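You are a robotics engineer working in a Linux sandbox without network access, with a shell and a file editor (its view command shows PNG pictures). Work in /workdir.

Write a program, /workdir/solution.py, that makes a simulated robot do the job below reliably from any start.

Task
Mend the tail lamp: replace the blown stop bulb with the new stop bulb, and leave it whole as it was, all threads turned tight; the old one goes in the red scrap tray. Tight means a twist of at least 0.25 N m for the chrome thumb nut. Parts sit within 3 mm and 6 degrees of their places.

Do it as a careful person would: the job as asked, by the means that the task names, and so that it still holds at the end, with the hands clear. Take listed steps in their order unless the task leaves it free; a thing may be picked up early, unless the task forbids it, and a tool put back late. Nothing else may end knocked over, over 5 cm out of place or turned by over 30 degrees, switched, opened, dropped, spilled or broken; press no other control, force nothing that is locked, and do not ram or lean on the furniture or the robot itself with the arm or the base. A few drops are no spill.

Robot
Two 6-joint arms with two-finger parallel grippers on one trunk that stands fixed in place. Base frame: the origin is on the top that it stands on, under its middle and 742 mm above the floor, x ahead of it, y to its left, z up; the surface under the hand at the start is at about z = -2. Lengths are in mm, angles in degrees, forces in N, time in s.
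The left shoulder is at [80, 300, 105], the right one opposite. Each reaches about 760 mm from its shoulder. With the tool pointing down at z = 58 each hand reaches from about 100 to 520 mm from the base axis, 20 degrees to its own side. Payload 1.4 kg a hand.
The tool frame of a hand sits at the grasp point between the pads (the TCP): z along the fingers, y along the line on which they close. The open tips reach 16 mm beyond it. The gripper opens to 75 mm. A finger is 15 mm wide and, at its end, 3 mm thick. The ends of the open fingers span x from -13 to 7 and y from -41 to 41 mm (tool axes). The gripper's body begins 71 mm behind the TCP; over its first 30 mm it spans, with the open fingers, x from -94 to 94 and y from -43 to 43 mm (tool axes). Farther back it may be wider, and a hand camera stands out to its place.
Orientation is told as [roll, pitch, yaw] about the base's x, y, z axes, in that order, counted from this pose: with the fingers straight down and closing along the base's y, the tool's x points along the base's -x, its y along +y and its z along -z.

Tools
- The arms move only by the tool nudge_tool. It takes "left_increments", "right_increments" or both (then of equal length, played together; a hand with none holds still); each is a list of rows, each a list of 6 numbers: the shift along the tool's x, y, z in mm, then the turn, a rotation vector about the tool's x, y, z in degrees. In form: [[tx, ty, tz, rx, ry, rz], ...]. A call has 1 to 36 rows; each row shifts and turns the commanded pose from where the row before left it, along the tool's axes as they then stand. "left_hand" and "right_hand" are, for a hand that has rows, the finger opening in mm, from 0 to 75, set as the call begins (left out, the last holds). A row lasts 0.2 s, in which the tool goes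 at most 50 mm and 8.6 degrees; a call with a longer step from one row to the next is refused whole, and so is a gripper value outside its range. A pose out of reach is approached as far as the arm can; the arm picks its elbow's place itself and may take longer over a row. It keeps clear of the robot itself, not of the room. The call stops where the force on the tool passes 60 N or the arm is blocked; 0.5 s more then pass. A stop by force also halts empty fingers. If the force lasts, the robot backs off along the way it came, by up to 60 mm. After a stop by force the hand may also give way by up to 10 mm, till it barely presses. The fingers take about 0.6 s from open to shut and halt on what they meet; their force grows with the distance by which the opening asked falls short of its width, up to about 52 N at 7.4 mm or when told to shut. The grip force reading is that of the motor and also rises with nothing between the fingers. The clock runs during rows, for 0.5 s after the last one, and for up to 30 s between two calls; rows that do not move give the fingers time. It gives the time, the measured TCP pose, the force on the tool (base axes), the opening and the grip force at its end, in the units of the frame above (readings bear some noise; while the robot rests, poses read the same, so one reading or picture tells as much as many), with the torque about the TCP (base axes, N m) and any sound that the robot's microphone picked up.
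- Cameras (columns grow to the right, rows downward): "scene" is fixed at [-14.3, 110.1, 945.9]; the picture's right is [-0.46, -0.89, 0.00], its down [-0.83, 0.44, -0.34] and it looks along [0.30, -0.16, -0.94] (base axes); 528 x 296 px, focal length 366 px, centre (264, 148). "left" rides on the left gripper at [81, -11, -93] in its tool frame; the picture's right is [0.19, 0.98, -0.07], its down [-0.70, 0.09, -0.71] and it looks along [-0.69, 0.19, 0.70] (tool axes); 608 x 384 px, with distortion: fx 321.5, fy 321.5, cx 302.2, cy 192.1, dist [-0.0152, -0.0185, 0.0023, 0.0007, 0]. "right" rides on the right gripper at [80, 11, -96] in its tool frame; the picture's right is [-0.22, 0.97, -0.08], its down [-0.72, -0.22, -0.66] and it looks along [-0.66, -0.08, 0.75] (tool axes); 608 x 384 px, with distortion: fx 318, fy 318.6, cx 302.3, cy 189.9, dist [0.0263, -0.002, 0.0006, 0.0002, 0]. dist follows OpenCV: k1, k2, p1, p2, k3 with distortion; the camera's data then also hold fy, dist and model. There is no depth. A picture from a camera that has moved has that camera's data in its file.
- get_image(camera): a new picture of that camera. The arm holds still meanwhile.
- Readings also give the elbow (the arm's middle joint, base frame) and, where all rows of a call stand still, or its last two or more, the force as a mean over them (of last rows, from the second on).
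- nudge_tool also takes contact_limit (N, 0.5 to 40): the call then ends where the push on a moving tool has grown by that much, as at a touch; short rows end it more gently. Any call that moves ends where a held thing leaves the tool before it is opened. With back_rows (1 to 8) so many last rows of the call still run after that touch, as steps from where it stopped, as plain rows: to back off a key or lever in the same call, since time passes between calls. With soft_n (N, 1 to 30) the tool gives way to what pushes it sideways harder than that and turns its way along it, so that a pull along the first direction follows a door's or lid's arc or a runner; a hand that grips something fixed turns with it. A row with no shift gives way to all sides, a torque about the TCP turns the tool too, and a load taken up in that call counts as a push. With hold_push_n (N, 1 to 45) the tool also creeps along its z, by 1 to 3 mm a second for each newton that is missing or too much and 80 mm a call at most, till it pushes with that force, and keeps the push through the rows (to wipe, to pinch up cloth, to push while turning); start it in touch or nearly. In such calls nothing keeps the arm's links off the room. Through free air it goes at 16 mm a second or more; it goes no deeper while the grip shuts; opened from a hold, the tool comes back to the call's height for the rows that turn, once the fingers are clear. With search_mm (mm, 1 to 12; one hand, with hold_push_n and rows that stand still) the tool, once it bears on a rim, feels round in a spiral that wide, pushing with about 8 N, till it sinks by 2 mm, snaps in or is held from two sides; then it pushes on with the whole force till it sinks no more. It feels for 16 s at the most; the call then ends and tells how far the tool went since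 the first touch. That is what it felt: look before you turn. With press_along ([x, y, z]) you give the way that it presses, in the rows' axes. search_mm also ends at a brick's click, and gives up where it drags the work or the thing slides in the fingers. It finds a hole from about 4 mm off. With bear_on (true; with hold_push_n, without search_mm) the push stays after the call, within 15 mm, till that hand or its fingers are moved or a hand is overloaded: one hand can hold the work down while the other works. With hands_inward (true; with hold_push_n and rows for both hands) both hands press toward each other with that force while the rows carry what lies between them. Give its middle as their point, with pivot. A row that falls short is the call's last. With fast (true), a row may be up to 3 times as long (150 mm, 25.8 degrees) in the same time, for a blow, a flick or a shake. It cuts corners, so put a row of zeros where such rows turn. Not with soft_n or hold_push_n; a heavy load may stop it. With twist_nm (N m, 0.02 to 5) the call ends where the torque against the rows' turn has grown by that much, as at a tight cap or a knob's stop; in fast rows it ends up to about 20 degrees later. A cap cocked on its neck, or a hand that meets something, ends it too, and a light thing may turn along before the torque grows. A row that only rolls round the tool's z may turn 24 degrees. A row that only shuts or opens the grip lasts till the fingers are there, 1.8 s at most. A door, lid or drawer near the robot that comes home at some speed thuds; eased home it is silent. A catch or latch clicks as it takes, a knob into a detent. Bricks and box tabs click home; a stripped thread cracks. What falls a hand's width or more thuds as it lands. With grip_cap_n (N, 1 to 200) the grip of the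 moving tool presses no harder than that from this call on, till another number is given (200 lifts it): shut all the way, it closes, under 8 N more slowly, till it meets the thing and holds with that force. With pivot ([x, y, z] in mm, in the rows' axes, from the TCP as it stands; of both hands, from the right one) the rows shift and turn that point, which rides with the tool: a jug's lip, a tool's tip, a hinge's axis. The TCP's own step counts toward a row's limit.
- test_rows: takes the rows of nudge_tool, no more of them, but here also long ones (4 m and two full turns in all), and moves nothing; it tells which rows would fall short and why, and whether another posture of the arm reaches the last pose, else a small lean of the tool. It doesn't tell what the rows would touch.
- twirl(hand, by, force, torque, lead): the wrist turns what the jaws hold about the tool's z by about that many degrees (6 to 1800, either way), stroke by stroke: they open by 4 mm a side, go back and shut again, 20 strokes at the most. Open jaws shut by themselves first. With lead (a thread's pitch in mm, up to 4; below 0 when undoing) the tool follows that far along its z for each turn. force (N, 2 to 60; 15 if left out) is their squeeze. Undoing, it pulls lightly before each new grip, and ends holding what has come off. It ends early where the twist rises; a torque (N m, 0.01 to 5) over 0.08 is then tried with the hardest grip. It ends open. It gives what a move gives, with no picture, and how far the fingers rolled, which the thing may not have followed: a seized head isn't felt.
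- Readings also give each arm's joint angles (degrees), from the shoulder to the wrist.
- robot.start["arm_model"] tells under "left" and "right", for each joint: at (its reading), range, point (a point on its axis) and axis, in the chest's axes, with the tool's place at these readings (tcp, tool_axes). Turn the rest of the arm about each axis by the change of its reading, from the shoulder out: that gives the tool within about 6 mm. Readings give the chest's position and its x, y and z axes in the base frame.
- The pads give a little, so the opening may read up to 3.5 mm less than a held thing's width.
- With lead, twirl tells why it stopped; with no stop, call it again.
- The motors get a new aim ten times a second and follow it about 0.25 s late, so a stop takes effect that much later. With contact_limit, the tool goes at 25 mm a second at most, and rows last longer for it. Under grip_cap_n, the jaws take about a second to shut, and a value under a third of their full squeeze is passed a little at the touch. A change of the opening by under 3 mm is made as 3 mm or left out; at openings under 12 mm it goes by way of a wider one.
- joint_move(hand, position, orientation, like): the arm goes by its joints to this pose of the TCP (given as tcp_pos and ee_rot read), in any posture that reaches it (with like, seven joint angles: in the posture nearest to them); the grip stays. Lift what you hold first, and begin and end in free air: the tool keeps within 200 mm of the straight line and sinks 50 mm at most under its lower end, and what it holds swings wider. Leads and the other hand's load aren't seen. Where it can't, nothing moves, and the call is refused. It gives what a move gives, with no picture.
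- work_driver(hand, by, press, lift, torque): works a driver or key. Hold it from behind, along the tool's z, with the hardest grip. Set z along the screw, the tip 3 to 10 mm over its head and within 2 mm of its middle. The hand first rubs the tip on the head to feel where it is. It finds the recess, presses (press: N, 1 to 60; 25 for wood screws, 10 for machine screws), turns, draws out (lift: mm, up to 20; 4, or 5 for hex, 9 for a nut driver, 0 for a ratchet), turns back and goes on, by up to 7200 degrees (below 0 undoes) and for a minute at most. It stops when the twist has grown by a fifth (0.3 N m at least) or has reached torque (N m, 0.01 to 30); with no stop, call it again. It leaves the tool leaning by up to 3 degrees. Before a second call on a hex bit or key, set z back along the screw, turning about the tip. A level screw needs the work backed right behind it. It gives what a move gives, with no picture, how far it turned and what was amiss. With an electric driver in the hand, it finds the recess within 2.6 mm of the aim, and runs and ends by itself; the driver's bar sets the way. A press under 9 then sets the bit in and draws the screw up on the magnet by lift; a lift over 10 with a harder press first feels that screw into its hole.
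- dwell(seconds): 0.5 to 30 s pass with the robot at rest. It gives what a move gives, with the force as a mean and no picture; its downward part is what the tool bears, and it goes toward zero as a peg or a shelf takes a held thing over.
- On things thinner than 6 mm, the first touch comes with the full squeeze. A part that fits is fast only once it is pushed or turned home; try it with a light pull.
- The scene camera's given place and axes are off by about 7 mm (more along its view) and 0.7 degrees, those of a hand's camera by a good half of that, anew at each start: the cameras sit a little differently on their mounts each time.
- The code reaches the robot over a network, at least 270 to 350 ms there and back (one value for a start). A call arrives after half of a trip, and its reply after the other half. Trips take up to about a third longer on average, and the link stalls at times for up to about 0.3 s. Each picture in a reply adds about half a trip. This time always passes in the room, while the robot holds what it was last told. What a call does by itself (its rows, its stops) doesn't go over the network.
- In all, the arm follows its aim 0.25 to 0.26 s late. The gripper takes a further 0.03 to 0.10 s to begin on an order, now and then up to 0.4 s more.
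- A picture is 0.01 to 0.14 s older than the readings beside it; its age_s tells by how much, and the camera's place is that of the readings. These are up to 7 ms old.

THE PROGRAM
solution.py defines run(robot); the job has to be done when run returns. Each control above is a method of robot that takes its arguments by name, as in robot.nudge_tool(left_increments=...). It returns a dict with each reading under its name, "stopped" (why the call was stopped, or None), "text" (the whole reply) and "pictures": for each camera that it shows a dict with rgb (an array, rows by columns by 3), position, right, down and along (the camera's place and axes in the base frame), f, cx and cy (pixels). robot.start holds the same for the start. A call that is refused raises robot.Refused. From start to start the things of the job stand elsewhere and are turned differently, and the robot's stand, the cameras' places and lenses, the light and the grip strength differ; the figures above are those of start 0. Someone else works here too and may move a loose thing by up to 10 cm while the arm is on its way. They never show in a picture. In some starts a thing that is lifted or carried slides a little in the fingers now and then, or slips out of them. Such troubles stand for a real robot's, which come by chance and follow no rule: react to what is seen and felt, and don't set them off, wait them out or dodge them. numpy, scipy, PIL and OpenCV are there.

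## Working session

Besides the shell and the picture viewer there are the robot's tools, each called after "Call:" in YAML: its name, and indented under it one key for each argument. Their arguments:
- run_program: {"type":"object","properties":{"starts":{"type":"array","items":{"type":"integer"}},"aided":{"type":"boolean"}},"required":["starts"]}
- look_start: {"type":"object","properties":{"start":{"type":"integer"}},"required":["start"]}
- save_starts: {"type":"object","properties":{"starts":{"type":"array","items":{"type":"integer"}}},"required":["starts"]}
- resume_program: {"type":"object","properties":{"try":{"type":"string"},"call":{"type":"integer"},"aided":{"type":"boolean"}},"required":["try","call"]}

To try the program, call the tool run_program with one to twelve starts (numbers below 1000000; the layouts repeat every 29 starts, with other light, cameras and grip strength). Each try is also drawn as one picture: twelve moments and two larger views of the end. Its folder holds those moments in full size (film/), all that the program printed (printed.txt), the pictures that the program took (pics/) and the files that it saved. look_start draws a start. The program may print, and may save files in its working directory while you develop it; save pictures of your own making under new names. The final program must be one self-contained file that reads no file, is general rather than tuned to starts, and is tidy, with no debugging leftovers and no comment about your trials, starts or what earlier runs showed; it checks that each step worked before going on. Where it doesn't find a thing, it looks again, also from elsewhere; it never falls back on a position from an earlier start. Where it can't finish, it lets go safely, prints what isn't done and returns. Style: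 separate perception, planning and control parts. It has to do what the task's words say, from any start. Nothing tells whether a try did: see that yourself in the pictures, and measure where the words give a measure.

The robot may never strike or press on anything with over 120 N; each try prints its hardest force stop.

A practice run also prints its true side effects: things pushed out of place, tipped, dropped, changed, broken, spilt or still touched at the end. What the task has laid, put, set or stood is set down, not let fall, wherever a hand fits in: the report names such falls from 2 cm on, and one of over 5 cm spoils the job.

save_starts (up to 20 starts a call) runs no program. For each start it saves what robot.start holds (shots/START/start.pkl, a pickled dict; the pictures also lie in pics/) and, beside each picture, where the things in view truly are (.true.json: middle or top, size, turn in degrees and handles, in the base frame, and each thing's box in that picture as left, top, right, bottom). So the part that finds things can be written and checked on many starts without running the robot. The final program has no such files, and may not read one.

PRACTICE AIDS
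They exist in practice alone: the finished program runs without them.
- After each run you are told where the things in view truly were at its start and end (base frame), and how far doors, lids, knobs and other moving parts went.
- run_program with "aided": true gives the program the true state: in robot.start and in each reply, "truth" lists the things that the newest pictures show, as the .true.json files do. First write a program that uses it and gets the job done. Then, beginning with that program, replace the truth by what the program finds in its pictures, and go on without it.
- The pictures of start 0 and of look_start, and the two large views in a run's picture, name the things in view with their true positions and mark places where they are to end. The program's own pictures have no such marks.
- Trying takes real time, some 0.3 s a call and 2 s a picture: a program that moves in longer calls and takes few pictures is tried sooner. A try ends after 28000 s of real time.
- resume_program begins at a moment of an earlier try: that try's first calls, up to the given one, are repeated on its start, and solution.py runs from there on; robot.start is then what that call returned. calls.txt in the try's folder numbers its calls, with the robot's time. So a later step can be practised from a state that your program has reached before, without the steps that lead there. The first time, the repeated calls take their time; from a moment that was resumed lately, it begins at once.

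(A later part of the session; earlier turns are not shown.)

```bash
cd /workdir && cat src/50_bench.py
```

```text
# ======================================================================
# Perception: all that is known of the bench
# ======================================================================

class Bench:
    """Keeps track of the hands, the lamp, the loose things and the clutter, picture by picture."""

    def __init__(self, mounts, lamp):
        self.calibration = Calibration(mounts, lamp)
        self.lamp, self.tray = Lamp(self.calibration.lamp), Tray("scrap tray")
        self.colours, self.clutter = {}, None

    def things(self, but=None):
        """The things whose places are known, other than what a hand holds."""
        return [thing for thing in [self.lamp.housing, self.tray] + self.lamp.parts
                if thing is not but and thing.pose is not None and thing.in_hand is None]

    def bulk(self, but=None, margin=0.0):
        return sum((thing.bulk(margin).at(thing.pose) for thing in self.things(but)), Shape())

    def mast(self):
        """The camera mast between the arms, as rods."""
        foot, collar, top = apply(self.calibration.stand, [[0, 0, 0], [0, 0, 55], [-30, 0, 500]])
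        return [(foot, collar, 62), (collar, top, 30)]

    def scene_view(self, picture, joints):
        """The fixed camera's view, set right by where it shows the lamp."""
        view = View("scene", picture, self.calibration.stand @ picture.stated)
        fit = view.fit(self.lamp.shape(), self.lamp.housing.pose, [15, 15, 0.01, 0.01, 0.01, 1])
        if fit.match > 0.3:
            view.camera = self.lamp.housing.pose @ inverse(fit.place)
        rods = self.mast() + [r for side in SIDES for r in self.calibration.linkages[side].rods(joints[side])]
        view.robot = sum((rod(a, b, radius + 10) for a, b, radius in rods), Shape()).at(inverse(view.camera))
        return view

    def hand_view(self, side, picture, joints, opening, load):
        linkages, mount = self.calibration.linkages, self.calibration.mounts[side]
        camera = linkages[side].tool_pose(joints[side]) @ mount
        hand = hand_bulk(opening) + (load.bulk(1.5).at(load.in_hand) if load else Shape())
        rods = self.mast() + [r for s in SIDES for r in linkages[s].rods(joints[s])[:2 if s == side else 4]]
        body = sum((rod(*r) for r in rods if distance_to_rod(camera[:3, 3], *r) > 25), Shape())
        return View(side, picture, camera, hand.at(inverse(mount)) + body.at(inverse(camera)), joints[side])

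    def fit_lamp(self, view):
        return Fit(view.picture, self.lamp.shape(), *self.calibration.expect(view.name, view.joints), view.robot)

    def sight(self, view):
        """Learns what it can from the lamp in a hand's view; returns the tool's present play."""
        fit, play = self.fit_lamp(view), np.zeros(6)
        if fit.count > 60 and fit.match > 0.31 + 10 / fit.count:
            play = self.calibration.add(view.name, view.joints, fit)
            self.lamp.resize(self.calibration.size)
        self.place_camera(view, play)
        return play

    def place_camera(self, view, play=np.zeros(6)):
        tool = self.calibration.linkages[view.name].tool_pose(view.joints) @ from_step(play)
        view.camera = tool @ self.calibration.mounts[view.name]

    def calibrate(self, views):
        """Takes in the first views, the plainest one first."""
        fits = [self.fit_lamp(view) for view in views]
        for index in np.argsort([(0.35 - fit.match) * fit.count for fit in fits]):
            self.sight(views[index])
        for view in views:
            self.place_camera(view)

    def learn_colours(self, views):
        for name in {view.name for view in views}:
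            self.colours[name] = BenchColour([view for view in views if view.name == name], self.bulk())

    def map_clutter(self, views):
        self.clutter = Clutter(views, self.colours, self.bulk(margin=3), self.calibration.stand, self.calibration.lamp)

    def note(self, thing, place, view):
        """Takes in where a view shows a thing, and what else it shows of the bench."""
        thing.turn_up(place)
        self.clutter.fill_in(view, self.colours[view.name], self.bulk(margin=3))

    def search(self, thing, view):
        others = self.bulk(but=thing, margin=1) + self.clutter.leaflet
        return Search(view, thing, self.colours[view.name].bare(view), others)

    def leads(self, thing, views):
        """Points where the views show something like the thing, the likeliest first."""
        found = [c for view in views for c in self.search(thing, view).candidates((200, 0), 640)]
        leads = []
        while found:
            best, _ = max(found, key=lambda c: sum(score ** 3 for place, score in found if distance(place, c[0]) < 30))
            leads.append(best[:3, 3])
            found = [c for c in found if distance(c[0], best) > 50]
        return leads

    def follow_load(self, part, view, opening):
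        """Finds how a part lies in the fingers now; tells whether it was seen."""
        tool = view.camera @ inverse(self.calibration.mounts[view.name])
        view = View(view.name, view.picture, view.camera, hand_bulk(opening).at(inverse(view.camera) @ tool))
        pads = inverse(part.in_hand) @ shift(z=9)
        fits = [view.fit(part.shape, tool @ part.in_hand, part.steadied(spread_about(pads, np.multiply(part.SLACK, k))),
                         self.bulk()) for k in (1, [3, 1, 3, 1, 4, 1])]
        best = fits[1] if fits[1].merit > fits[0].merit + 0.06 else fits[0]
        if best.sure:
            part.in_hand = inverse(tool) @ best.pose
        return best.sure

    def height_in_seat(self, part, view, expected):
        """How far above its seat a part is seen, square over it; None if it isn't seen so."""
        spread = part.steadied(np.diag(part.PLAY))
        fit = view.fit(part.shape, raised(part.seat, expected), spread, self.bulk(but=part))
        offset = step_between(part.seat, fit.pose)
        square = np.linalg.norm(offset[:2]) < 2.8 and np.linalg.norm(offset[3:]) < 5
        return offset[2] if fit.sure and square and self.search(part, view).has_colour(fit.pose) else None

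    def hunt(self, part, views):
        """The pose of a part that has fallen on the lamp, by its edges in several views; or None."""
        others = self.lamp.shape().at(self.lamp.housing.pose).blank()
        others += self.lamp.amber_lens.bulk(1).at(self.lamp.amber_lens.pose)
        wide, tight = (part.steadied(spread_about(shift(*part.middle), np.repeat(sigmas, 3)))
                       for sigmas in ((8, 9 - part.SPAN / 25), (0.9, 1.5)))
        fits = [view.fit(part.shape, guess, wide, others, 2)
                for view, guess in zip(itertools.cycle(views), part.mishaps(300))]
        searches = [self.search(part, view) for view in views]

        def possible(place):
            gaps = np.min([thing.distance(apply(place, part.cloud())) for thing in self.things(but=part)], axis=0)
            return np.mean(gaps < 0) < 0.3 and all(search.has_colour(place) for search in searches)

        best, most, tried = None, 15.0 * len(views), []
        for fit in sorted(fits, key=lambda fit: -fit.evidence):
            marks = apply(fit.pose, [part.middle, part.middle + 20 * Z])
            if len(tried) == 30 or any(np.abs(marks - other).max() < 3 for other in tried):
                continue
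            tried.append(marks)
            for second in views:
                place = second.fit(part.shape, fit.pose, np.hstack([2 * fit.doubt, tight]), others, 2).pose
                again = [view.fit(part.shape, place, tight, others, 1) for view in views]
                evidence = sum(f.evidence for f in again if f.count)
                if evidence > max(most, 0.18 * sum(f.count + 10 for f in again)) and possible(place):
                    best, most = place, evidence
        return best

    def is_bare(self, view, points):
        """Whether nothing shows on the bench at those of the points that are in sight."""
        valid = view.uncovered(self.bulk(margin=2))
        covered = view.read(valid * self.colours[view.name].covered(view), points)
        return (covered > 0.7).sum() < 3 + 0.01 * len(points)
```

```bash
cd /workdir && sed -n '312,401p' src/30_parts.py; cat src/40_calibration.py; sed -n 1,32p src/45_view.py
```

```text
    BOXES = [((-10, -10, -14), (10, 10, 10)), ((-7, -7, -LENGTH), (7, 7, -14))]
    INSIDE = np.vstack([lattice([0], [0, -6, 6], [0, -6, 6]), lattice([0], [-3, 3], [-15, -19, -23, -26, -28])])
    AROUND = np.vstack([lattice([0], [-22, 22], [-8, 3]), lattice([0], [-16, 16], [-30, -21, 16]),
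                        lattice([0], [-6, 6], [-42, 22])])
    WAYS, YAW_STEP = 24, 10
    WIDTH, SQUEEZE, ROOM = 23.8, 24.0, 13.0
    SEAT_HEIGHT, RISE, ENTRY, LANDING, PRECISION = 66.2, 34.0, 16.1, 3.5, 0.45
    SLACK, PLAY = (1.2, 0.5, 1.2, 4, 4, 4), (1, 1, 4, 3, 3, 0)
    AIMS = [(-3, 0), (-9, 0), (3, 0), (-4, 4), (-4, -4), (-14, 0), (8, 0), (-7, 0)]

    def outline(self):
        angles = np.radians(np.arange(-15, 90, 15))
        dome = zip(self.GLASS * np.cos(angles), 12.3 * np.sin(angles))
        profiles = [[(7.8, -15.15), (8.8, -11.5), (10.58, -8), *dome], [(7.8, -15.15), (9.26, -15.85), (9.26, -17.2)],
                    [(self.CAP, -17.2), (self.CAP, -31.7), (5.07, -self.LENGTH)]]
        return sum((lathed(*profile, crease=100) for profile in profiles), Shape())

    @property
    def tip(self):
        return -self.LENGTH * self.size * Z

    def likeness(self, view, place, offsets):
        """Its brass cap is warmer in colour than its glass."""
        glass, cap = (view.read(view.tint.sum(2), offsets[:, None] + apply(place, lattice([0], ys, zs)))
                      for ys, zs in (((-6, 0, 6), (-6, 0, 6)), ((-4, 0, 4), (-25, -29))))
        return ramp(np.median(cap, axis=1) - np.percentile(glass, 75, axis=1), -0.1, 0.2)

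    def lying(self):
        return shift(z=self.GLASS * self.size) @ turn(Y, self.LYING_TILT)

    def settings(self):
        """Poses in which it can be let go over a point, each with a cost."""
        leaning = [(shift(z=self.size * (self.LENGTH * np.cos(a) + self.CAP * np.sin(a))) @ turn(Y, np.degrees(a)),
                    8 - 6 * a) for a in np.radians([45, 32, 20])]
        return [(self.lying(), 0.0)] + leaning

    def alike(self, place):
        if place[2, 2] > 0.9:
            return super().alike(place)
        return [flat_pose(*place[:3, 3], heading(place[:3, 2])) @ turn(Y, angle_between(place[:3, 2], Z))]

    def grasps(self):
        """From above, or slanting so that a lying bulb can be stood up, or askew to get at it in a corner."""
        grasps = [(turn(Z, flip) @ turn(Y, pitch) @ shift(z=5.5) @ FINGERS_DOWN, abs(pitch) / 4, True)
                  for pitch in (0, -12, -24) for flip in (0, 180)]
        for slant, roll, skew, flip in itertools.product((48, 53, 58, 68, 81, 96, 111), (0, 15, -15), (0, 20, -20),
                                                         (0, 180)):
            grasp = turn(Z, roll) @ turn(Y, -slant) @ turn(Z, flip + skew) @ shift(z=7 + abs(roll) / 6)
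            seats = slant < 60 and not (roll or skew or flip)
            cost = abs(slant - 53) / 20 if seats else abs(slant - 81) / 30 + abs(roll) / 5 + abs(skew) / 10
            grasps.append((grasp @ FINGERS_DOWN, 12 + cost, seats))
        return grasps


class NewBulb(Bulb):
    ELBOW_ROOM = 25.0

    def likeness(self, view, place, offsets):
        """Its glass is also paler than the bench."""
        middles = (offsets + place[:3, 3])[:, None]
        glass, bench = (np.median(view.read(view.pallor, middles + ring(radius, corners=8)), axis=1) for radius in (5, 24))
        return super().likeness(view, place, offsets) * ramp(glass / (bench + 1), 1.3, 1.8)


class Lamp:
    """The housing and all its parts."""

    def __init__(self, place):
        housing = self.housing = Housing("lamp", place)
        self.nuts = [Nut("nut at the red end", housing, Housing.STUD_X),
                     Nut("nut at the amber end", housing, -Housing.STUD_X)]
        self.surround = Surround("surround", housing, 0)
        self.lens = Lens("red lens", housing, Housing.SOCKET_X)
        self.amber_lens = Lens("amber lens", housing, -Housing.SOCKET_X)
        self.old_bulb = Bulb("blown bulb", housing, Housing.SOCKET_X)
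        self.new_bulb = NewBulb("new bulb", housing, Housing.SOCKET_X, seated=False)
        self.parts = self.nuts + [self.surround, self.lens, self.amber_lens, self.old_bulb, self.new_bulb]

    def shape(self):
        """The housing with what is seated on it, in its own frame."""
        back = inverse(self.housing.pose)
        return sum((part.shape.at(back @ part.pose) for part in self.parts if part.seated), self.housing.shape)

    def resize(self, size):
        offsets = {part: inverse(part.seat) @ part.pose for part in self.parts if part.seated}
        self.housing.size = size
        for part, offset in offsets.items():
            part.pose = part.seat @ offset


# ======================================================================
# Perception: where the hands truly are
# ======================================================================

SIDES = ("right", "left")


class Linkage:
    """One arm's kinematics, with the errors between its motors and its fingertips."""

    LINKS = np.array([264.04, 252.2, 74.0])
    ELBOW_BEND = 13.77
    SHOULDER_OUT = 20.0
    TCP = np.array([44.0, 0.0, 166.3])
    LOW = np.array([-148.0, -88, 2, -88, 2, -118])
    HIGH = np.array([173.0, 118, 175, 88, 178, 118])
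    # Likely size of the errors: joint zeros, sag of three joints, the foot's place, the tool's place.
    SPREAD = np.array([1.5, 1.8, 1.8, 2.2, 1.8, 3.2, 0.1, 0.25, 0.6,
                       2, 2, 2, 0.3, 0.3, 0.01, 0.8, 0.5, 0.8, 0.2, 0.2, 0.2])

    def __init__(self, side, errors=np.zeros(len(SPREAD)), stand=np.eye(4)):
        self.side, self.errors = side, errors
        self.sense = 1 if side == "right" else -1
        self.foot = stand @ shift(60, -300 * self.sense, 105) @ from_step(errors[9:15])
        self.tool = FINGERS_DOWN @ shift(*self.TCP) @ from_step(errors[15:])

    def leans(self, q):
        return np.radians(np.cumsum(q[1:4]) - [0, self.ELBOW_BEND, 0])

    def deviation(self, q):
        loads = np.cumsum((np.sin(self.leans(q)) * [9, 6, 1.2] - [0, 6, 0])[::-1])[::-1]
        return self.errors[:6] + np.r_[0, self.errors[6:9] * loads, 0, 0]

    def tool_pose(self, q):
        q = q + self.deviation(q)
        leans = self.leans(q)
        wrist = shift(self.SHOULDER_OUT + self.LINKS @ np.sin(leans), 0, self.LINKS @ np.cos(leans))
        return (self.foot @ turn(Z, self.sense * q[0]) @ wrist @ turn(Y, q[1:4].sum() - 180)
                @ turn(X, self.sense * (90 - q[4])) @ turn(Z, -self.sense * q[5]) @ self.tool)

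    def rods(self, q):
        """The column, upper arm, forearm and hand, each as two ends and a radius."""
        leans = self.leans(q + self.deviation(q))
        links = self.LINKS[:, None] * np.c_[np.sin(leans), np.zeros(3), np.cos(leans)]
        points = np.cumsum([[0, 0, -105], [self.SHOULDER_OUT, 0, 105], links[0], links[1], 2.6 * links[2]], axis=0)
        points = apply(self.foot @ turn(Z, self.sense * (q[0] + self.errors[0])), points)
        return list(zip(points, points[1:], (47, 42, 42, 65)))

    def joints_for(self, tool):
        """The joint readings at that pose; they leave the joints' range if it is out of reach."""
        wrist = inverse(self.foot) @ tool @ inverse(self.tool)
        swing = heading(wrist[:3, 3])
        m = turn(Z, -swing) @ wrist
        lean = np.pi + np.arctan2(m[0, 2], m[2, 2])
        upper, fore, last = self.LINKS
        out, up = m[0, 3] - self.SHOULDER_OUT - last * np.sin(lean), m[2, 3] - last * np.cos(lean)
        bend = np.arccos(np.clip((out ** 2 + up ** 2 - upper ** 2 - fore ** 2) / (2 * upper * fore), -1, 1))
        shoulder = np.degrees(np.arctan2(out, up) - np.arctan2(fore * np.sin(bend), upper + fore * np.cos(bend)))
        elbow = np.degrees(bend) + self.ELBOW_BEND if bend > 0.25 else -90.0
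        true = np.array([self.sense * swing, shoulder, elbow, np.degrees(lean) - shoulder - elbow,
                         90 + self.sense * np.degrees(np.arcsin(np.clip(m[1, 2], -1, 1))),
                         -self.sense * np.degrees(np.arctan2(m[1, 0], m[1, 1]))])
        return true - self.deviation(true - self.deviation(true))

    def leeway(self, q):
        """How far the joints are from the ends of their ranges."""
        return min((q - self.LOW).min(), (self.HIGH - q).min())


def camera_mount(picture, tool, opening):
    """A hand camera's pose in the tool's axes, from where it sees the fingers."""
    stated = inverse(tool) @ picture.stated
    spread = spread_about(stated, [2.4, 2.4, 5, 0.25, 0.25, 0.25])
    return inverse(Fit(picture, finger_outline(opening), inverse(stated), spread).place)


class Sighting:
    """The lamp as one hand camera saw it at given joint readings."""

    PLAY = np.array([0.7, 0.7, 0.5, 0.2, 0.2, 0.2])

    def __init__(self, side, q, in_tool, information, size):
        self.side, self.q, self.in_tool, self.size = side, q, in_tool, size
        carry = spread_about(inverse(in_tool), np.ones(6))
        information = carry.T @ information @ carry
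        self.weight = np.linalg.solve(np.eye(6) + information * self.PLAY ** 2, information)
        self.linear = None


class Calibration:
    """Both arms' errors and the lamp's size, from all sightings of the lamp.

    The bench frame, in which all places are told, lies near the robot's base frame but is tied to
    the lamp, with z = 0 on the bench. stand is the base frame in it.
    """

    def __init__(self, mounts, lamp):
        self.mounts, self.sightings = mounts, []
        self.lamp = shift(z=-lamp[2, 3]) @ lamp
        self.mean = np.r_[np.zeros(2 * len(Linkage.SPREAD)), lamp[:3, 3], heading(lamp[:3, 0]), 1.0]
        self.spread = np.r_[Linkage.SPREAD, Linkage.SPREAD, 15, 15, 4, 4, 0.05]
        self.state, self.covariance = np.zeros(len(self.mean)), np.eye(len(self.mean))
        self.linkages, self.stand, self.size = self._unpack(self.state)

    def _unpack(self, state):
        values = self.mean + self.spread * state
        stand = self.lamp @ inverse(flat_pose(*values[-5:-1]))
        linkages = {side: Linkage(side, errors, stand) for side, errors in zip(SIDES, values[:-5].reshape(2, -1))}
        return linkages, stand, values[-1]

    def _lamp_in_camera(self, model, side, q, size):
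        """Where a lamp of that size would be to look as the model has it."""
        linkages, _, true_size = model
        place = inverse(linkages[side].tool_pose(q) @ self.mounts[side]) @ self.lamp
        place[:3, 3] *= size / true_size
        return place

    def _miss(self, model, sighting):
        """The step from the tool's pose by the model to its pose by the sighting."""
        expected = self.mounts[sighting.side] @ self._lamp_in_camera(model, sighting.side, sighting.q, sighting.size)
        return step_between(inverse(expected), inverse(sighting.in_tool))

    def _neighbours(self):
        return [self._unpack(self.state + 1e-3 * axis) for axis in np.eye(len(self.state))]

    def expect(self, side, q):
        """The lamp's likely pose in a hand camera's axes and the spread of that pose."""
        place, *others = (self._lamp_in_camera(model, side, q, self.size)
                          for model in [self._unpack(self.state)] + self._neighbours())
        slopes = np.array([step_between(place, other) for other in others]).T * 1e3
        doubt = 1.5 * slopes @ self.covariance @ slopes.T + np.diag([1.5] * 3 + [0.5] * 3) ** 2
        return place, np.linalg.cholesky(doubt)

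    def add(self, side, q, fit):
        """Takes a fit of the lamp in; returns the tool's present play, as a step in its axes."""
        new = Sighting(side, q, self.mounts[side] @ fit.place, fit.information, self.size)
        self.sightings.append(new)
        for turn_number in range(4):
            model, neighbours = self._unpack(self.state), None
            normal, pull = np.eye(len(self.state)), -self.state
            for sighting in self.sightings:
                if sighting.linear is None or np.abs(sighting.linear[0] - self.state).max() > 0.4:
                    neighbours = neighbours or self._neighbours()
                    miss = self._miss(model, sighting)
                    slopes = np.array([self._miss(other, sighting) - miss for other in neighbours]).T * 1e3
                    sighting.linear = self.state, miss, slopes
                state, miss, slopes = sighting.linear
                miss = miss + slopes @ (self.state - state)
                weight = sighting.weight / (1 + miss @ sighting.weight @ miss / 20 if turn_number else 1)
                normal, pull = normal + slopes.T @ weight @ slopes, pull - slopes.T @ weight @ miss
            self.covariance = np.linalg.inv(normal)
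            self.state = self.state + self.covariance @ pull
        model = self.linkages, self.stand, self.size = self._unpack(self.state)
        return Sighting.PLAY ** 2 * (new.weight @ self._miss(model, new))


# ======================================================================
# Perception: finding things
# ======================================================================

class View:
    """A picture with its camera's pose on the bench.

    robot is the robot's bulk in the camera's axes, and joints are those of the arm that bears the camera.
    """

    def __init__(self, name, picture, camera, robot=Shape(), joints=None):
        self.name, self.picture, self.camera, self.robot, self.joints = name, picture, camera, robot, joints
        self.shows_load = False
        self.hsv = cv2.cvtColor(cv2.GaussianBlur(picture.rgb, (0, 0), 0.8), cv2.COLOR_RGB2HSV)
        self.pallor = self.hsv[..., 2] * (1 - self.hsv[..., 1])
        reach = 3 if name == "scene" else 5
        even = cv2.medianBlur(picture.rgb, reach)
        self.tint = -np.diff(np.log(cv2.GaussianBlur(even, (0, 0), reach / 5) + 4), axis=2)

    def pixels(self, points):
        return self.picture.project(apply(inverse(self.camera), points))

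    def shows(self, points):
        return self.picture.shows(apply(inverse(self.camera), points))

    def read(self, image, points):
        """The values of an image where the points show, and zero outside it."""
        pixels = (self.pixels(points) + 0.5).astype(int).clip(0, self.picture.size - 1)
        return image[pixels[..., 1], pixels[..., 0]] * self.shows(points)

    def ground(self, pixels, height=0.0):
        """Where the rays through the pixels come down to that height."""
```

```bash
cd /workdir && cat src/60_planning.py src/70_control.py
```

```text
# ======================================================================
# Planning
# ======================================================================

REST = np.array([-55.0, -15, 106, 86, 90, 0])

# How a part is to be taken: by which arm, from which of its alike poses, with which grasp, and where to.
Carry = namedtuple("Carry", "cost side start grasp goals")


class Trouble(Exception):
    """A step did not work, or no way to do it was found."""


class NoWay(Trouble):
    """A hand can't get to where it should."""


@functools.lru_cache(maxsize=None)
def hand_balls(side, opening):
    """Balls (x, y, z, radius) that cover a hand and its camera, in the tool's axes."""
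    balls = [(x, y, z, 22) for x, y, z in lattice((-72, -44, -14), (-21, 21), (-93, -125))]
    balls += [(-44, 0, -166, 36), (30, 0, -100, 14), (58, 0, -103, 15), (86, 17 if side == "right" else -17, -108, 16)]
    balls += [(*point, 0) for point in lattice((-94, -74), np.linspace(-42, 42, 5), [-56])]
    for z, back, thick in ((16, -4, 3), (2, -15, 5), (-13, -29, 7), (-35, -55, 16), (-46, -80, 21), (-56, -96, 24)):
        across = np.outer([1, -1], [opening / 2, opening / 2 + thick]).ravel()
        balls += [(*point, 0) for point in lattice(np.linspace(7, back, 2 + (7 - back) // 16), across, [z])]
    return np.array(balls)


def way_length(postures):
    """About how many millimetres a hand goes through these postures, with a surcharge for each stop."""
    return np.sum(np.linalg.norm(np.diff(postures, axis=0) * [6, 6, 5, 3, 2.5, 1.8], axis=1) + 30)


class Stroke:
    """The arc through which one hand turns a nut, anticlockwise as yaws rise."""

    def __init__(self, nut, side, grasp, yaws):
        self.nut, self.side, self.grasp, self.yaws = nut, side, grasp, yaws

    def tool(self, yaw, height):
        return raised(self.nut.seat, height) @ turn(Z, yaw) @ self.grasp


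class Planner:
    """Chooses postures, routes, grasps and places for one arm, while the other is at REST."""

    def __init__(self, bench):
        self.bench, self.shunned = bench, {side: [] for side in SIDES}

    def linkage(self, side):
        return self.bench.calibration.linkages[side]

    def leeway(self, side, q):
        """How far a posture is from the joints' limits, from swinging into the mast and from a stretched elbow."""
        return min(self.linkage(side).leeway(q), 98 - q[0], (q[2] - 24) / 3)

    def gaps(self, side, q, opening, load=None, ignore=None):
        """How far each piece of the hand and of its load is from the nearest obstacle."""
        balls = hand_balls(side, round(opening))
        if load:
            balls = np.vstack([balls, np.pad(apply(load.in_hand, load.cloud()), ((0, 0), (0, 1)))])
        points = apply(self.linkage(side).tool_pose(q), balls[:, :3])
        idle = self.linkage(SIDES[side == "right"])
        rods = self.linkage(side).rods(q)[:2] + self.bench.mast() + [(a, b, r + 20) for a, b, r in idle.rods(REST)]
        gaps = [points[:, 2] + 4, self.bench.clutter.distance(points) + 1]
        gaps += [distance_to_rod(points, *r) - 3 for r in rods]
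        gaps += [thing.distance(points) for thing in self.bench.things(but=ignore)]
        return np.min(gaps, axis=0) - balls[:, 3]

    def effort(self, side, tools, opening, ignore=None, margin=0.0):
        """The cost of holding the tool at each of these poses; infinite if that can't be done."""
        postures = [self.linkage(side).joints_for(tool) for tool in tools]
        leeway = min(self.leeway(side, q) for q in postures)
        if leeway < 2.5:
            return np.inf
        cost, comfort = 30 / leeway, 12 + np.linalg.norm(hand_balls(side, round(opening))[:, :3], axis=1) / 10
        for q in postures:
            gaps = self.gaps(side, q, opening, ignore=ignore) - margin
            if gaps.min() < 0:
                return np.inf
            cost += 1.5 * np.linalg.norm(((comfort - gaps).clip(0) / 14) ** 2)
        return cost

    def handling(self, side, part, tool):
        """The cost of coming straight down to a part and leaving straight up; once it is held, less room will do."""
        nearness = sum(np.exp(-np.sum(step_between(tool, bad) ** 2) / 25 ** 2) for bad in self.shunned[side])
        margin = 0.0 if part.in_hand is None else -3.0
        return 25 * nearness + self.effort(side, [tool, raised(tool, part.RISE)], part.opening, part, margin)

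    def lifted(self, side, q, height):
        """The posture with the fingers that much higher, pointing outward as far as the wrist needs."""
        linkage = self.linkage(side)
        tool = raised(linkage.tool_pose(q), height)
        across = unit(np.cross(tool[:3, 3] - linkage.foot[:3, 3], Z))
        postures = (linkage.joints_for(pose(turn(across, pitch)[:3, :3] @ tool[:3, :3], tool[:3, 3]))
                    for pitch in range(0, 50, 5))
        return next((p for p in postures if linkage.leeway(p) > 1), q)

    def route(self, side, start, goal, opening, load):
        """Postures to pass, the goal last."""
        def gap(q):
            return self.gaps(side, q, opening, load).min()

        def leg_cost(a, b):
            cost = way_length([a, b])
            for room in map(gap, np.linspace(a, b, int(cost / 14))):
                if room < needed:
                    return np.inf
                cost += 3 * max(16 - room, 0) ** 2
            return cost

        def cheapest(routes):
            best, least = None, np.inf
            for route in routes:
                if way_length([start] + route) < least:
                    cost = sum(map(leg_cost, [start] + route, route))
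                    best, least = (route, cost) if cost < least else (best, least)
            return best

        needed = min(3, gap(start) - 1.5, gap(goal) - 1.5)
        best = (cheapest(self.plain_routes(side, start, goal))
                or cheapest(itertools.islice(self.detours(side, start, goal, leg_cost), 12)))
        if best is None:
            raise NoWay("the hand has no free way")
        return best

    def plain_routes(self, side, start, goal):
        """Straight, over the top, or with the arm drawn in."""
        yield [goal]
        for height in (30, 65, 110):
            up, over = self.lifted(side, start, height), self.lifted(side, goal, height)
            yield from ([up, goal], [over, goal], [up, over, goal])
        drawn_in = [np.r_[q[0], 0, 80, 80, 90, q[5]] for q in (start, goal)]
        yield [self.lifted(side, start, 40), *drawn_in, self.lifted(side, goal, 40), goal]
        yield [*drawn_in, goal]

    def detours(self, side, start, goal, leg_cost):
        """Routes through random postures, which are linked up from both ends."""
        rng, trees = np.random.default_rng(0), ([[start]], [[goal]])
        up, over = self.lifted(side, start, 40), self.lifted(side, goal, 40)
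        postures = up + rng.uniform(-0.1, 1.1, (400, 1)) * (over - up) + rng.normal(0, [6, 14, 16, 14, 12, 35], (400, 6))
        for q in [up, over, *postures]:
            if self.leeway(side, q) > 1 and q[1] > -25 and leg_cost(q, q) < 400:
                nearest = [sorted(tree, key=lambda way: way_length([way[-1], q]))[:3] for tree in trees]
                links = [next((way for way in sorted(ways, key=len) if leg_cost(q, way[-1]) < np.inf), None)
                         for ways in nearest]
                for tree, link in zip(trees, links):
                    tree += [link + [q]] if link else []
                if all(links):
                    yield links[0][1:] + [q] + links[1][::-1]

    def viewpoint(self, side, point, thing, yaw=0):
        """The cost and the tool's pose for a clear look at a point, from about that side."""
        outward = heading(point - self.linkage(side).foot[:3, 3])
        others = self.bench.bulk(but=thing)
        ways = itertools.product(range(-105, 106, 35), (-12, 8, 22, 36, 50), (65, 100, 150))
        choices = sorted((abs(turned - yaw) / 15 + abs(pitch - 8) / 8 + back / 25, turned, pitch, back + thing.STANDOFF)
                         for turned, pitch, back in ways)
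        best = np.inf, None
        for cost, turned, pitch, back in choices:
            if cost >= best[0]:
                break
            tool = flat_pose(*point, outward) @ turn(Y, -pitch) @ turn(Z, turned) @ FINGERS_DOWN
            tool = tool @ shift(0.5 * back - 5, 0, -back)
            eye = apply(tool, self.bench.calibration.mounts[side][:3, 3])
            cost += max(angle_between(eye - point, Z) - 35, 0) / 4
            cost += 30 * others.hides(point + ring(18, corners=8), eye).mean()
            cost += 2 * self.effort(side, [tool], 75, margin=12)
            if cost < best[0]:
                best = cost, tool
        return best

    def destination(self, side, part, grasp, goals, limit=np.inf):
        """The cost and the best of the goals, which are poses with costs, for a part held in that grasp."""
        best = np.inf, None
        for goal, cost in sorted(goals, key=lambda choice: choice[1]):
            if cost >= min(best[0], limit):
                break
            cost += self.handling(side, part, goal @ grasp)
            if cost < best[0]:
                best = cost, goal
        return best

    def direct_carry(self, part, start, goals, seating, endings=None):
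        """The best way to take a part at start to one of the goals in one go. endings keeps costs for reuse."""
        best, endings = Carry(np.inf, None, None, None, goals), {} if endings is None else endings
        grasps = sorted((g for g in part.grasps() if g[2] or not seating), key=lambda g: g[1])
        for (number, (grasp, own, _)), side in itertools.product(enumerate(grasps), SIDES):
            if own + endings.get((number, side), 0) >= best.cost:
                continue
            cost, place = self.destination(side, part, grasp, [(p, own) for p in part.alike(start)], best.cost)
            if cost < best.cost:
                if (number, side) not in endings:
                    endings[number, side] = self.destination(side, part, grasp, goals)[0]
                if cost + endings[number, side] < best.cost:
                    best = Carry(cost + endings[number, side], side, place, grasp, goals)
        return best

    def carry(self, part, goals, seating):
        """As direct_carry; where that fails, the goals are places from which it will work, or just other places."""
        def choices():
            yield goals, seating
            yield self.stopovers(part, goals, seating), False
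            tilted = [turn(axis, tilt) for tilt in (25, 45, 90, 105) for axis in (Y, -Y)] + [pose(part.pose[:3, :3])]
            for rest in [part.lying()] + [part.resting(rotation) for rotation in tilted if part.TUMBLES]:
                spots = self.spots(part, goals[0][0], rest=rest)
                yield [spot for spot in spots if distance(spot[0], part.pose) > 60], False

        for choice in choices():
            carry = self.direct_carry(part, part.pose, *choice)
            if carry.side:
                return carry
        raise Trouble(f"the {part.name} can't be reached")

    def stopovers(self, part, goals, seating):
        """Places on the bench from which the part can be taken to the goals, even if it rolls a little."""
        endings, spots = {}, []
        for spot, cost in self.spots(part, goals[0][0], apart=70, count=14):
            for way in (9, -9):
                if cost < np.inf:
                    rolled = spot @ shift(y=way) @ turn(spot[2, :3], way)
                    cost += self.direct_carry(part, rolled, goals, seating, endings).cost / 2
            spots.append((spot, cost))
        return [spot for spot in spots if spot[1] < np.inf]

    def spots(self, part, near, reserved=(), apart=25, count=30, rest=None):
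        """Poses with costs in which the part can be put by on the bare bench, clear of the reserved points."""
        floor = self.bench.clutter.floor
        room = [self.bench.clutter.room(floor) - 5]
        room += [thing.distance(floor + 3 * Z) - thing.ELBOW_ROOM for thing in self.bench.things(but=part)]
        room += [distance_to_rod(floor, *r) - 35 for r in self.bench.mast()[:1] + [self.linkage(s).rods(REST)[0] for s in SIDES]]
        room += [np.linalg.norm((floor - point)[..., :2], axis=2) - 10 for point in reserved]
        room = np.min(room, axis=0)
        middles = floor[(room > 20) & (floor[..., 0] > 95)]
        reach = np.min([np.linalg.norm((middles - self.linkage(s).foot[:3, 3])[:, :2], axis=1) for s in SIDES], axis=0)
        spots, lying = [], part.lying() if rest is None else rest
        for yaw in range(0, 360, 15 if part.WAYS == 1 else 30):
            rest = turn(Z, heading(part.seat[:3, 0]) + yaw) @ lying
            least = self.bench.clutter.look_up(room, middles[:, None] + apply(rest, part.cloud())).min(1)
            costs = (np.linalg.norm((middles - near[:3, 3])[:, :2], axis=1) / 40 + (40 - least).clip(0) ** 2 / 60
                     + (np.abs(reach - 290) - 80).clip(0) / 15 + np.where(least < 12, np.inf, 0))
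            for _ in range(count):
                if costs.min(initial=np.inf) == np.inf:
                    break
                middle = middles[costs.argmin()]
                spots.append((shift(*middle) @ rest, costs.min()))
                costs[np.linalg.norm(middles - middle, axis=1) < apart] = np.inf
        return spots

    def spots_as_held(self, part, near):
        """As spots, and at a higher cost also tilted, for a part that may lie askew in the fingers."""
        tilts = (0, 20, 45, 70, 90, 135, 180) if part.TUMBLES else (0, -20, -45, -60) if part.WAYS > 1 else (0, 8)
        tilts += tuple(-tilt for tilt in tilts[1:] if part.WAYS == 1)
        return [(spot, cost + abs(tilt)) for tilt in tilts
                for spot, cost in self.spots(part, near, count=15, rest=part.resting(turn(Y, tilt) @ part.lying()))]

    @staticmethod
    def places_in(tray, part):
        """Poses with costs in which the part can be let go in the middle of the tray."""
        return [(flat_pose(*tray.pose[:2, 3], tray.FLOOR, yaw) @ shift(8) @ setting, cost)
                for setting, cost in part.settings() for yaw in range(0, 360, 20)]

    def stroke(self, nut):
        """The longest easy arc in which a hand can turn the nut."""
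        best, least = None, np.inf
        for (grasp, own, _), side in itertools.product(nut.grasps(), SIDES):
            costs = np.tile([self.handling(side, nut, nut.seat @ turn(Z, yaw) @ grasp) for yaw in range(0, 360, 10)], 2)
            for first, count in itertools.product(range(36), range(3, 21)):
                cost = 3 * own + costs[first:first + count + 1].max() + 200 / count
                if cost < least:
                    yaws = np.linspace(first, first + count, 2 + int(count / 0.72)) * 10
                    best, least = Stroke(nut, side, grasp, yaws), cost
        if best is None:
            raise Trouble(f"no hand can turn the {nut.name}")
        return best


# ======================================================================
# Control: the arms
# ======================================================================

class Link:
    """The calls to the robot, and its latest readings."""

    def __init__(self, robot):
        self.robot, self.readings = robot, dict(robot.start)

    def call(self, name, **arguments):
        try:
            reply = getattr(self.robot, name)(**arguments)
        except self.robot.Refused as refusal:
            raise Trouble(f"{name} was refused: {refusal}") from None
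        self.readings.update(reply)
        return reply

    def picture(self, camera):
        return Picture(self.call("get_image", camera=camera)["pictures"][camera])


class Arm:
    """Moves one hand to true poses, through its calibrated linkage.

    aim holds the commanded joints. A joint sticks until its aim is BREAKAWAY ahead, and then jumps.
    Held back, it presses by STIFFNESS, in N m a degree.
    """

    STILL = [0.0] * 6
    BREAKAWAY = np.array([0.2, 0.65, 0.4, 0.36, 0.32, 0.42])
    STIFFNESS = np.array([1.4, 1.4, 1.4, 0.175, 0.175, 0.175])
    SWING, SHOULDER, ELBOW, WRIST, _, ROLL = np.eye(6)

    def __init__(self, link, side):
        self.link, self.side = link, side
        self.nominal = self.linkage = Linkage(side)
        self.aim, self.play, self.load = self.joints, np.zeros(6), None

    def reading(self, name):
        return np.array(self.link.readings[f"{self.side}_{name}"], float)

    @property
    def read_pose(self):
        axes = Rotation.from_euler("xyz", self.reading("ee_rot"), degrees=True).as_matrix()
        return pose(axes, self.reading("tcp_pos")) @ FINGERS_DOWN

    @property
    def joints(self):
        return self.nominal.joints_for(self.read_pose)

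    @property
    def pose(self):
        return self.pose_at(self.joints)

    @property
    def opening(self):
        return float(self.reading("gripper_width"))

    def pose_at(self, q):
        return self.linkage.tool_pose(q) @ from_step(self.play)

    def joints_for(self, tool):
        return self.linkage.joints_for(tool @ inverse(from_step(self.play)))

    # ------------------------------------------------------------------ in free air

    def nudge(self, rows, opening=None, bearing=False, **options):
        """Plays rows. bearing tells that the hand may be held back by what it touches."""
        options[f"{self.side}_increments"] = [[round(float(v), 4) for v in row] for row in rows]
        if opening is not None:
            options[f"{self.side}_hand"] = float(np.clip(opening, 0, 75))
        reply = self.link.call("nudge_tool", **options)
        reply["cut short"] = bool(reply["stopped"]) or "out of reach" in reply["text"]
        if reply["cut short"] or not (bearing or np.abs(self.aim - self.joints).max() > 5):
            self.accept_sag()
        if self.load and self.opening < self.load.width / 2:
            part = self.let_go()
            part.go_astray()
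            raise Trouble(f"the {part.name} slipped out of the fingers")
        return reply

    def accept_sag(self):
        """Counts what the joints trail by, beyond their friction, as lasting."""
        self.aim = self.joints + (self.aim - self.joints).clip(-self.BREAKAWAY, self.BREAKAWAY)

    def follow(self, path, stride=30.0, rest=0, **options):
        """Runs through the joint readings in path, at most stride mm a row."""
        rows, aims = [], [self.aim]
        for goal in path + path[-1:] * rest:
            for count in itertools.count(1):
                leg = np.linspace(aims[-1], goal, count + 1)
                poses = [self.nominal.tool_pose(q) for q in leg]
                steps = np.array([step_between(a, b) for a, b in zip(poses, poses[1:])])
                if (np.linalg.norm(steps.reshape(-1, 2, 3), axis=2) <= [stride, min(8.0, stride)]).all():
                    break
            rows, aims = rows + list(steps), aims + list(leg[1:])
        for first in range(0, len(rows), 36):
            self.aim = aims[min(first + 36, len(rows))]
            reply = self.nudge(rows[first:first + 36], **options)
            if reply["cut short"]:
                break
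        return reply

    def trace(self, poses, stride=10.0, **options):
        """Leads the tool through poses, each joint ahead by what its friction holds back."""
        path, last, lead = [], self.joints, (self.aim - self.joints).clip(-self.BREAKAWAY, self.BREAKAWAY)
        for tool in poses:
            q = self.joints_for(tool)
            lead = np.clip(lead + 3 * (q - last), -0.7 * self.BREAKAWAY, 0.7 * self.BREAKAWAY)
            path.append(q + lead)
            last = q
        return self.follow(path, stride, **options)

    def line(self, goal, stride=10.0, **options):
        """Moves the tool straight to a pose."""
        start = self.pose
        step = step_between(start, goal)
        count = 1 + int(max(np.linalg.norm(step[:3]) / min(12, 3 * stride), np.linalg.norm(step[3:]) / 7))
        return self.trace([start @ from_step(step * k / count) for k in range(1, count + 1)], stride, **options)

    def creep(self, change, **options):
        """Turns some joints a little, through their friction; the others stay stuck."""
        way, lead = np.sign(change), self.aim - self.joints
        wanted = self.joints + change + way * np.maximum(way * lead, 0.55 * self.BREAKAWAY)
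        self.follow([np.where(way, wanted, self.aim)], 2.5, rest=1, **options)

    def settle(self, goal, within=1.0, tries=4):
        """Brings the tool to rest within so many millimetres and degrees of a pose."""
        for _ in range(tries):
            if np.linalg.norm(step_between(self.pose, goal).reshape(2, 3), axis=1).max() < within:
                break
            error = self.joints_for(goal) - self.joints
            self.creep(error * (np.abs(error) > 0.3 * self.BREAKAWAY))

    def dip(self, goal, depth):
        """Lines the load up just above a pose, and dips it that far beyond with the shoulder alone."""
        part = self.load
        outward = turn(Z, -heading(goal[:3, 3] - self.linkage.foot[:3, 3]))

        def miss(q):
            """How far its tip has to go outward, sideways and up, and its ends round."""
            place = self.pose_at(q) @ part.in_hand
            twist = np.radians(wrap(heading(goal[:3, 0]) - heading(place[:3, 0])))
            return np.r_[apply(outward, apply(goal, part.tip) - apply(place, part.tip)), twist * part.SPAN]

        def cure(q, error, chosen, outward_joint=self.WRIST):
            joints = np.array([outward_joint, self.SWING, self.SHOULDER, self.ROLL])[chosen]
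            slopes = np.array([miss(q) - miss(q + 0.1 * joint) for joint in joints]).T * 10
            return np.linalg.solve(slopes[chosen], error[chosen]) @ joints

        for tries in range(16):
            q = self.joints
            gap, error = -miss(q)[2], miss(q + cure(q, miss(q), [2]))
            amiss = np.abs(error) > part.PRECISION * (1 + tries / 10)
            if not amiss.any():
                break
            error[2], amiss[2] = 4 - gap, True
            change = cure(q, 0.7 * error, amiss, self.WRIST if tries % 6 < 4 else self.ELBOW)
            self.creep(change * (1 - self.SHOULDER) if 2.7 < gap < 6.5 else change)
        self.creep(cure(self.joints, miss(self.joints) - depth, [2]), bearing=True)

    # ------------------------------------------------------------------ in touch

    def ease(self):
        """Takes back the push with which the hand bears on something."""
        self.follow([self.joints], 4)

    def rub(self, push=3.0, pull=1.8):
        """Bears lightly on the load's tip and pulls it round, harder and harder, so that it slides in."""
        part, q = self.load, self.joints
        here, *near = (apply(self.pose_at(p) @ part.in_hand, part.tip) for p in [q, *(q + 0.1 * np.eye(6))])
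        give = np.degrees(np.array(near) - here) / 100 / self.STIFFNESS[:, None]
        twist = self.ROLL * part.SPAN / 45
        path = [self.aim + give @ [k * pull * np.cos(25 * k), k * pull * np.sin(25 * k), -push]
                + twist * np.sin(15 * k) * k for k in np.linspace(0.1, 1, 28)]
        self.follow(path + [self.aim - give @ Z], 12, rest=1, bearing=True)

    def bear_down(self, force):
        """Pushes straight down until a sound is heard or that force is reached, then eases off."""
        start, aim, depth = self.pose, self.aim, 0.0
        for _ in range(8):
            depth += np.clip(force - self.reading("force")[2], 4, 16)
            reply = self.trace([raised(start, -depth)], 4, bearing=True, rest=2)
            if reply["cut short"] or reply.get("heard") or self.reading("force")[2] > force:
                break
        self.follow([aim], 6, rest=1, bearing=True)

    def tug(self):
        """Pulls lightly upward. Tells whether what the fingers hold came along; if not, eases off."""
        start, aim = self.pose, self.aim
        self.line(raised(start, 8), 4, bearing=True, rest=1)
        if self.pose[2, 3] > start[2, 3] + 4:
            return True
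        self.follow([aim], 8, bearing=True)
        return False

    # ------------------------------------------------------------------ fingers

    def set_fingers(self, opening):
        self.nudge([self.STILL], opening)

    def grip(self, force):
        self.nudge([self.STILL] * 4, 0.0, bearing=True, grip_cap_n=float(force))
        return self.opening

    def take_up(self, part):
        """Notes that the part now goes with the hand, in the middle between its fingers."""
        in_hand = inverse(self.pose) @ part.pose
        self.load, part.in_hand, part.seated = part, shift(y=-in_hand[1, 3]) @ in_hand, False

    def let_go(self):
        part, self.load = self.load, None
        part.pose, part.in_hand = self.pose @ part.in_hand, None
        return part
```

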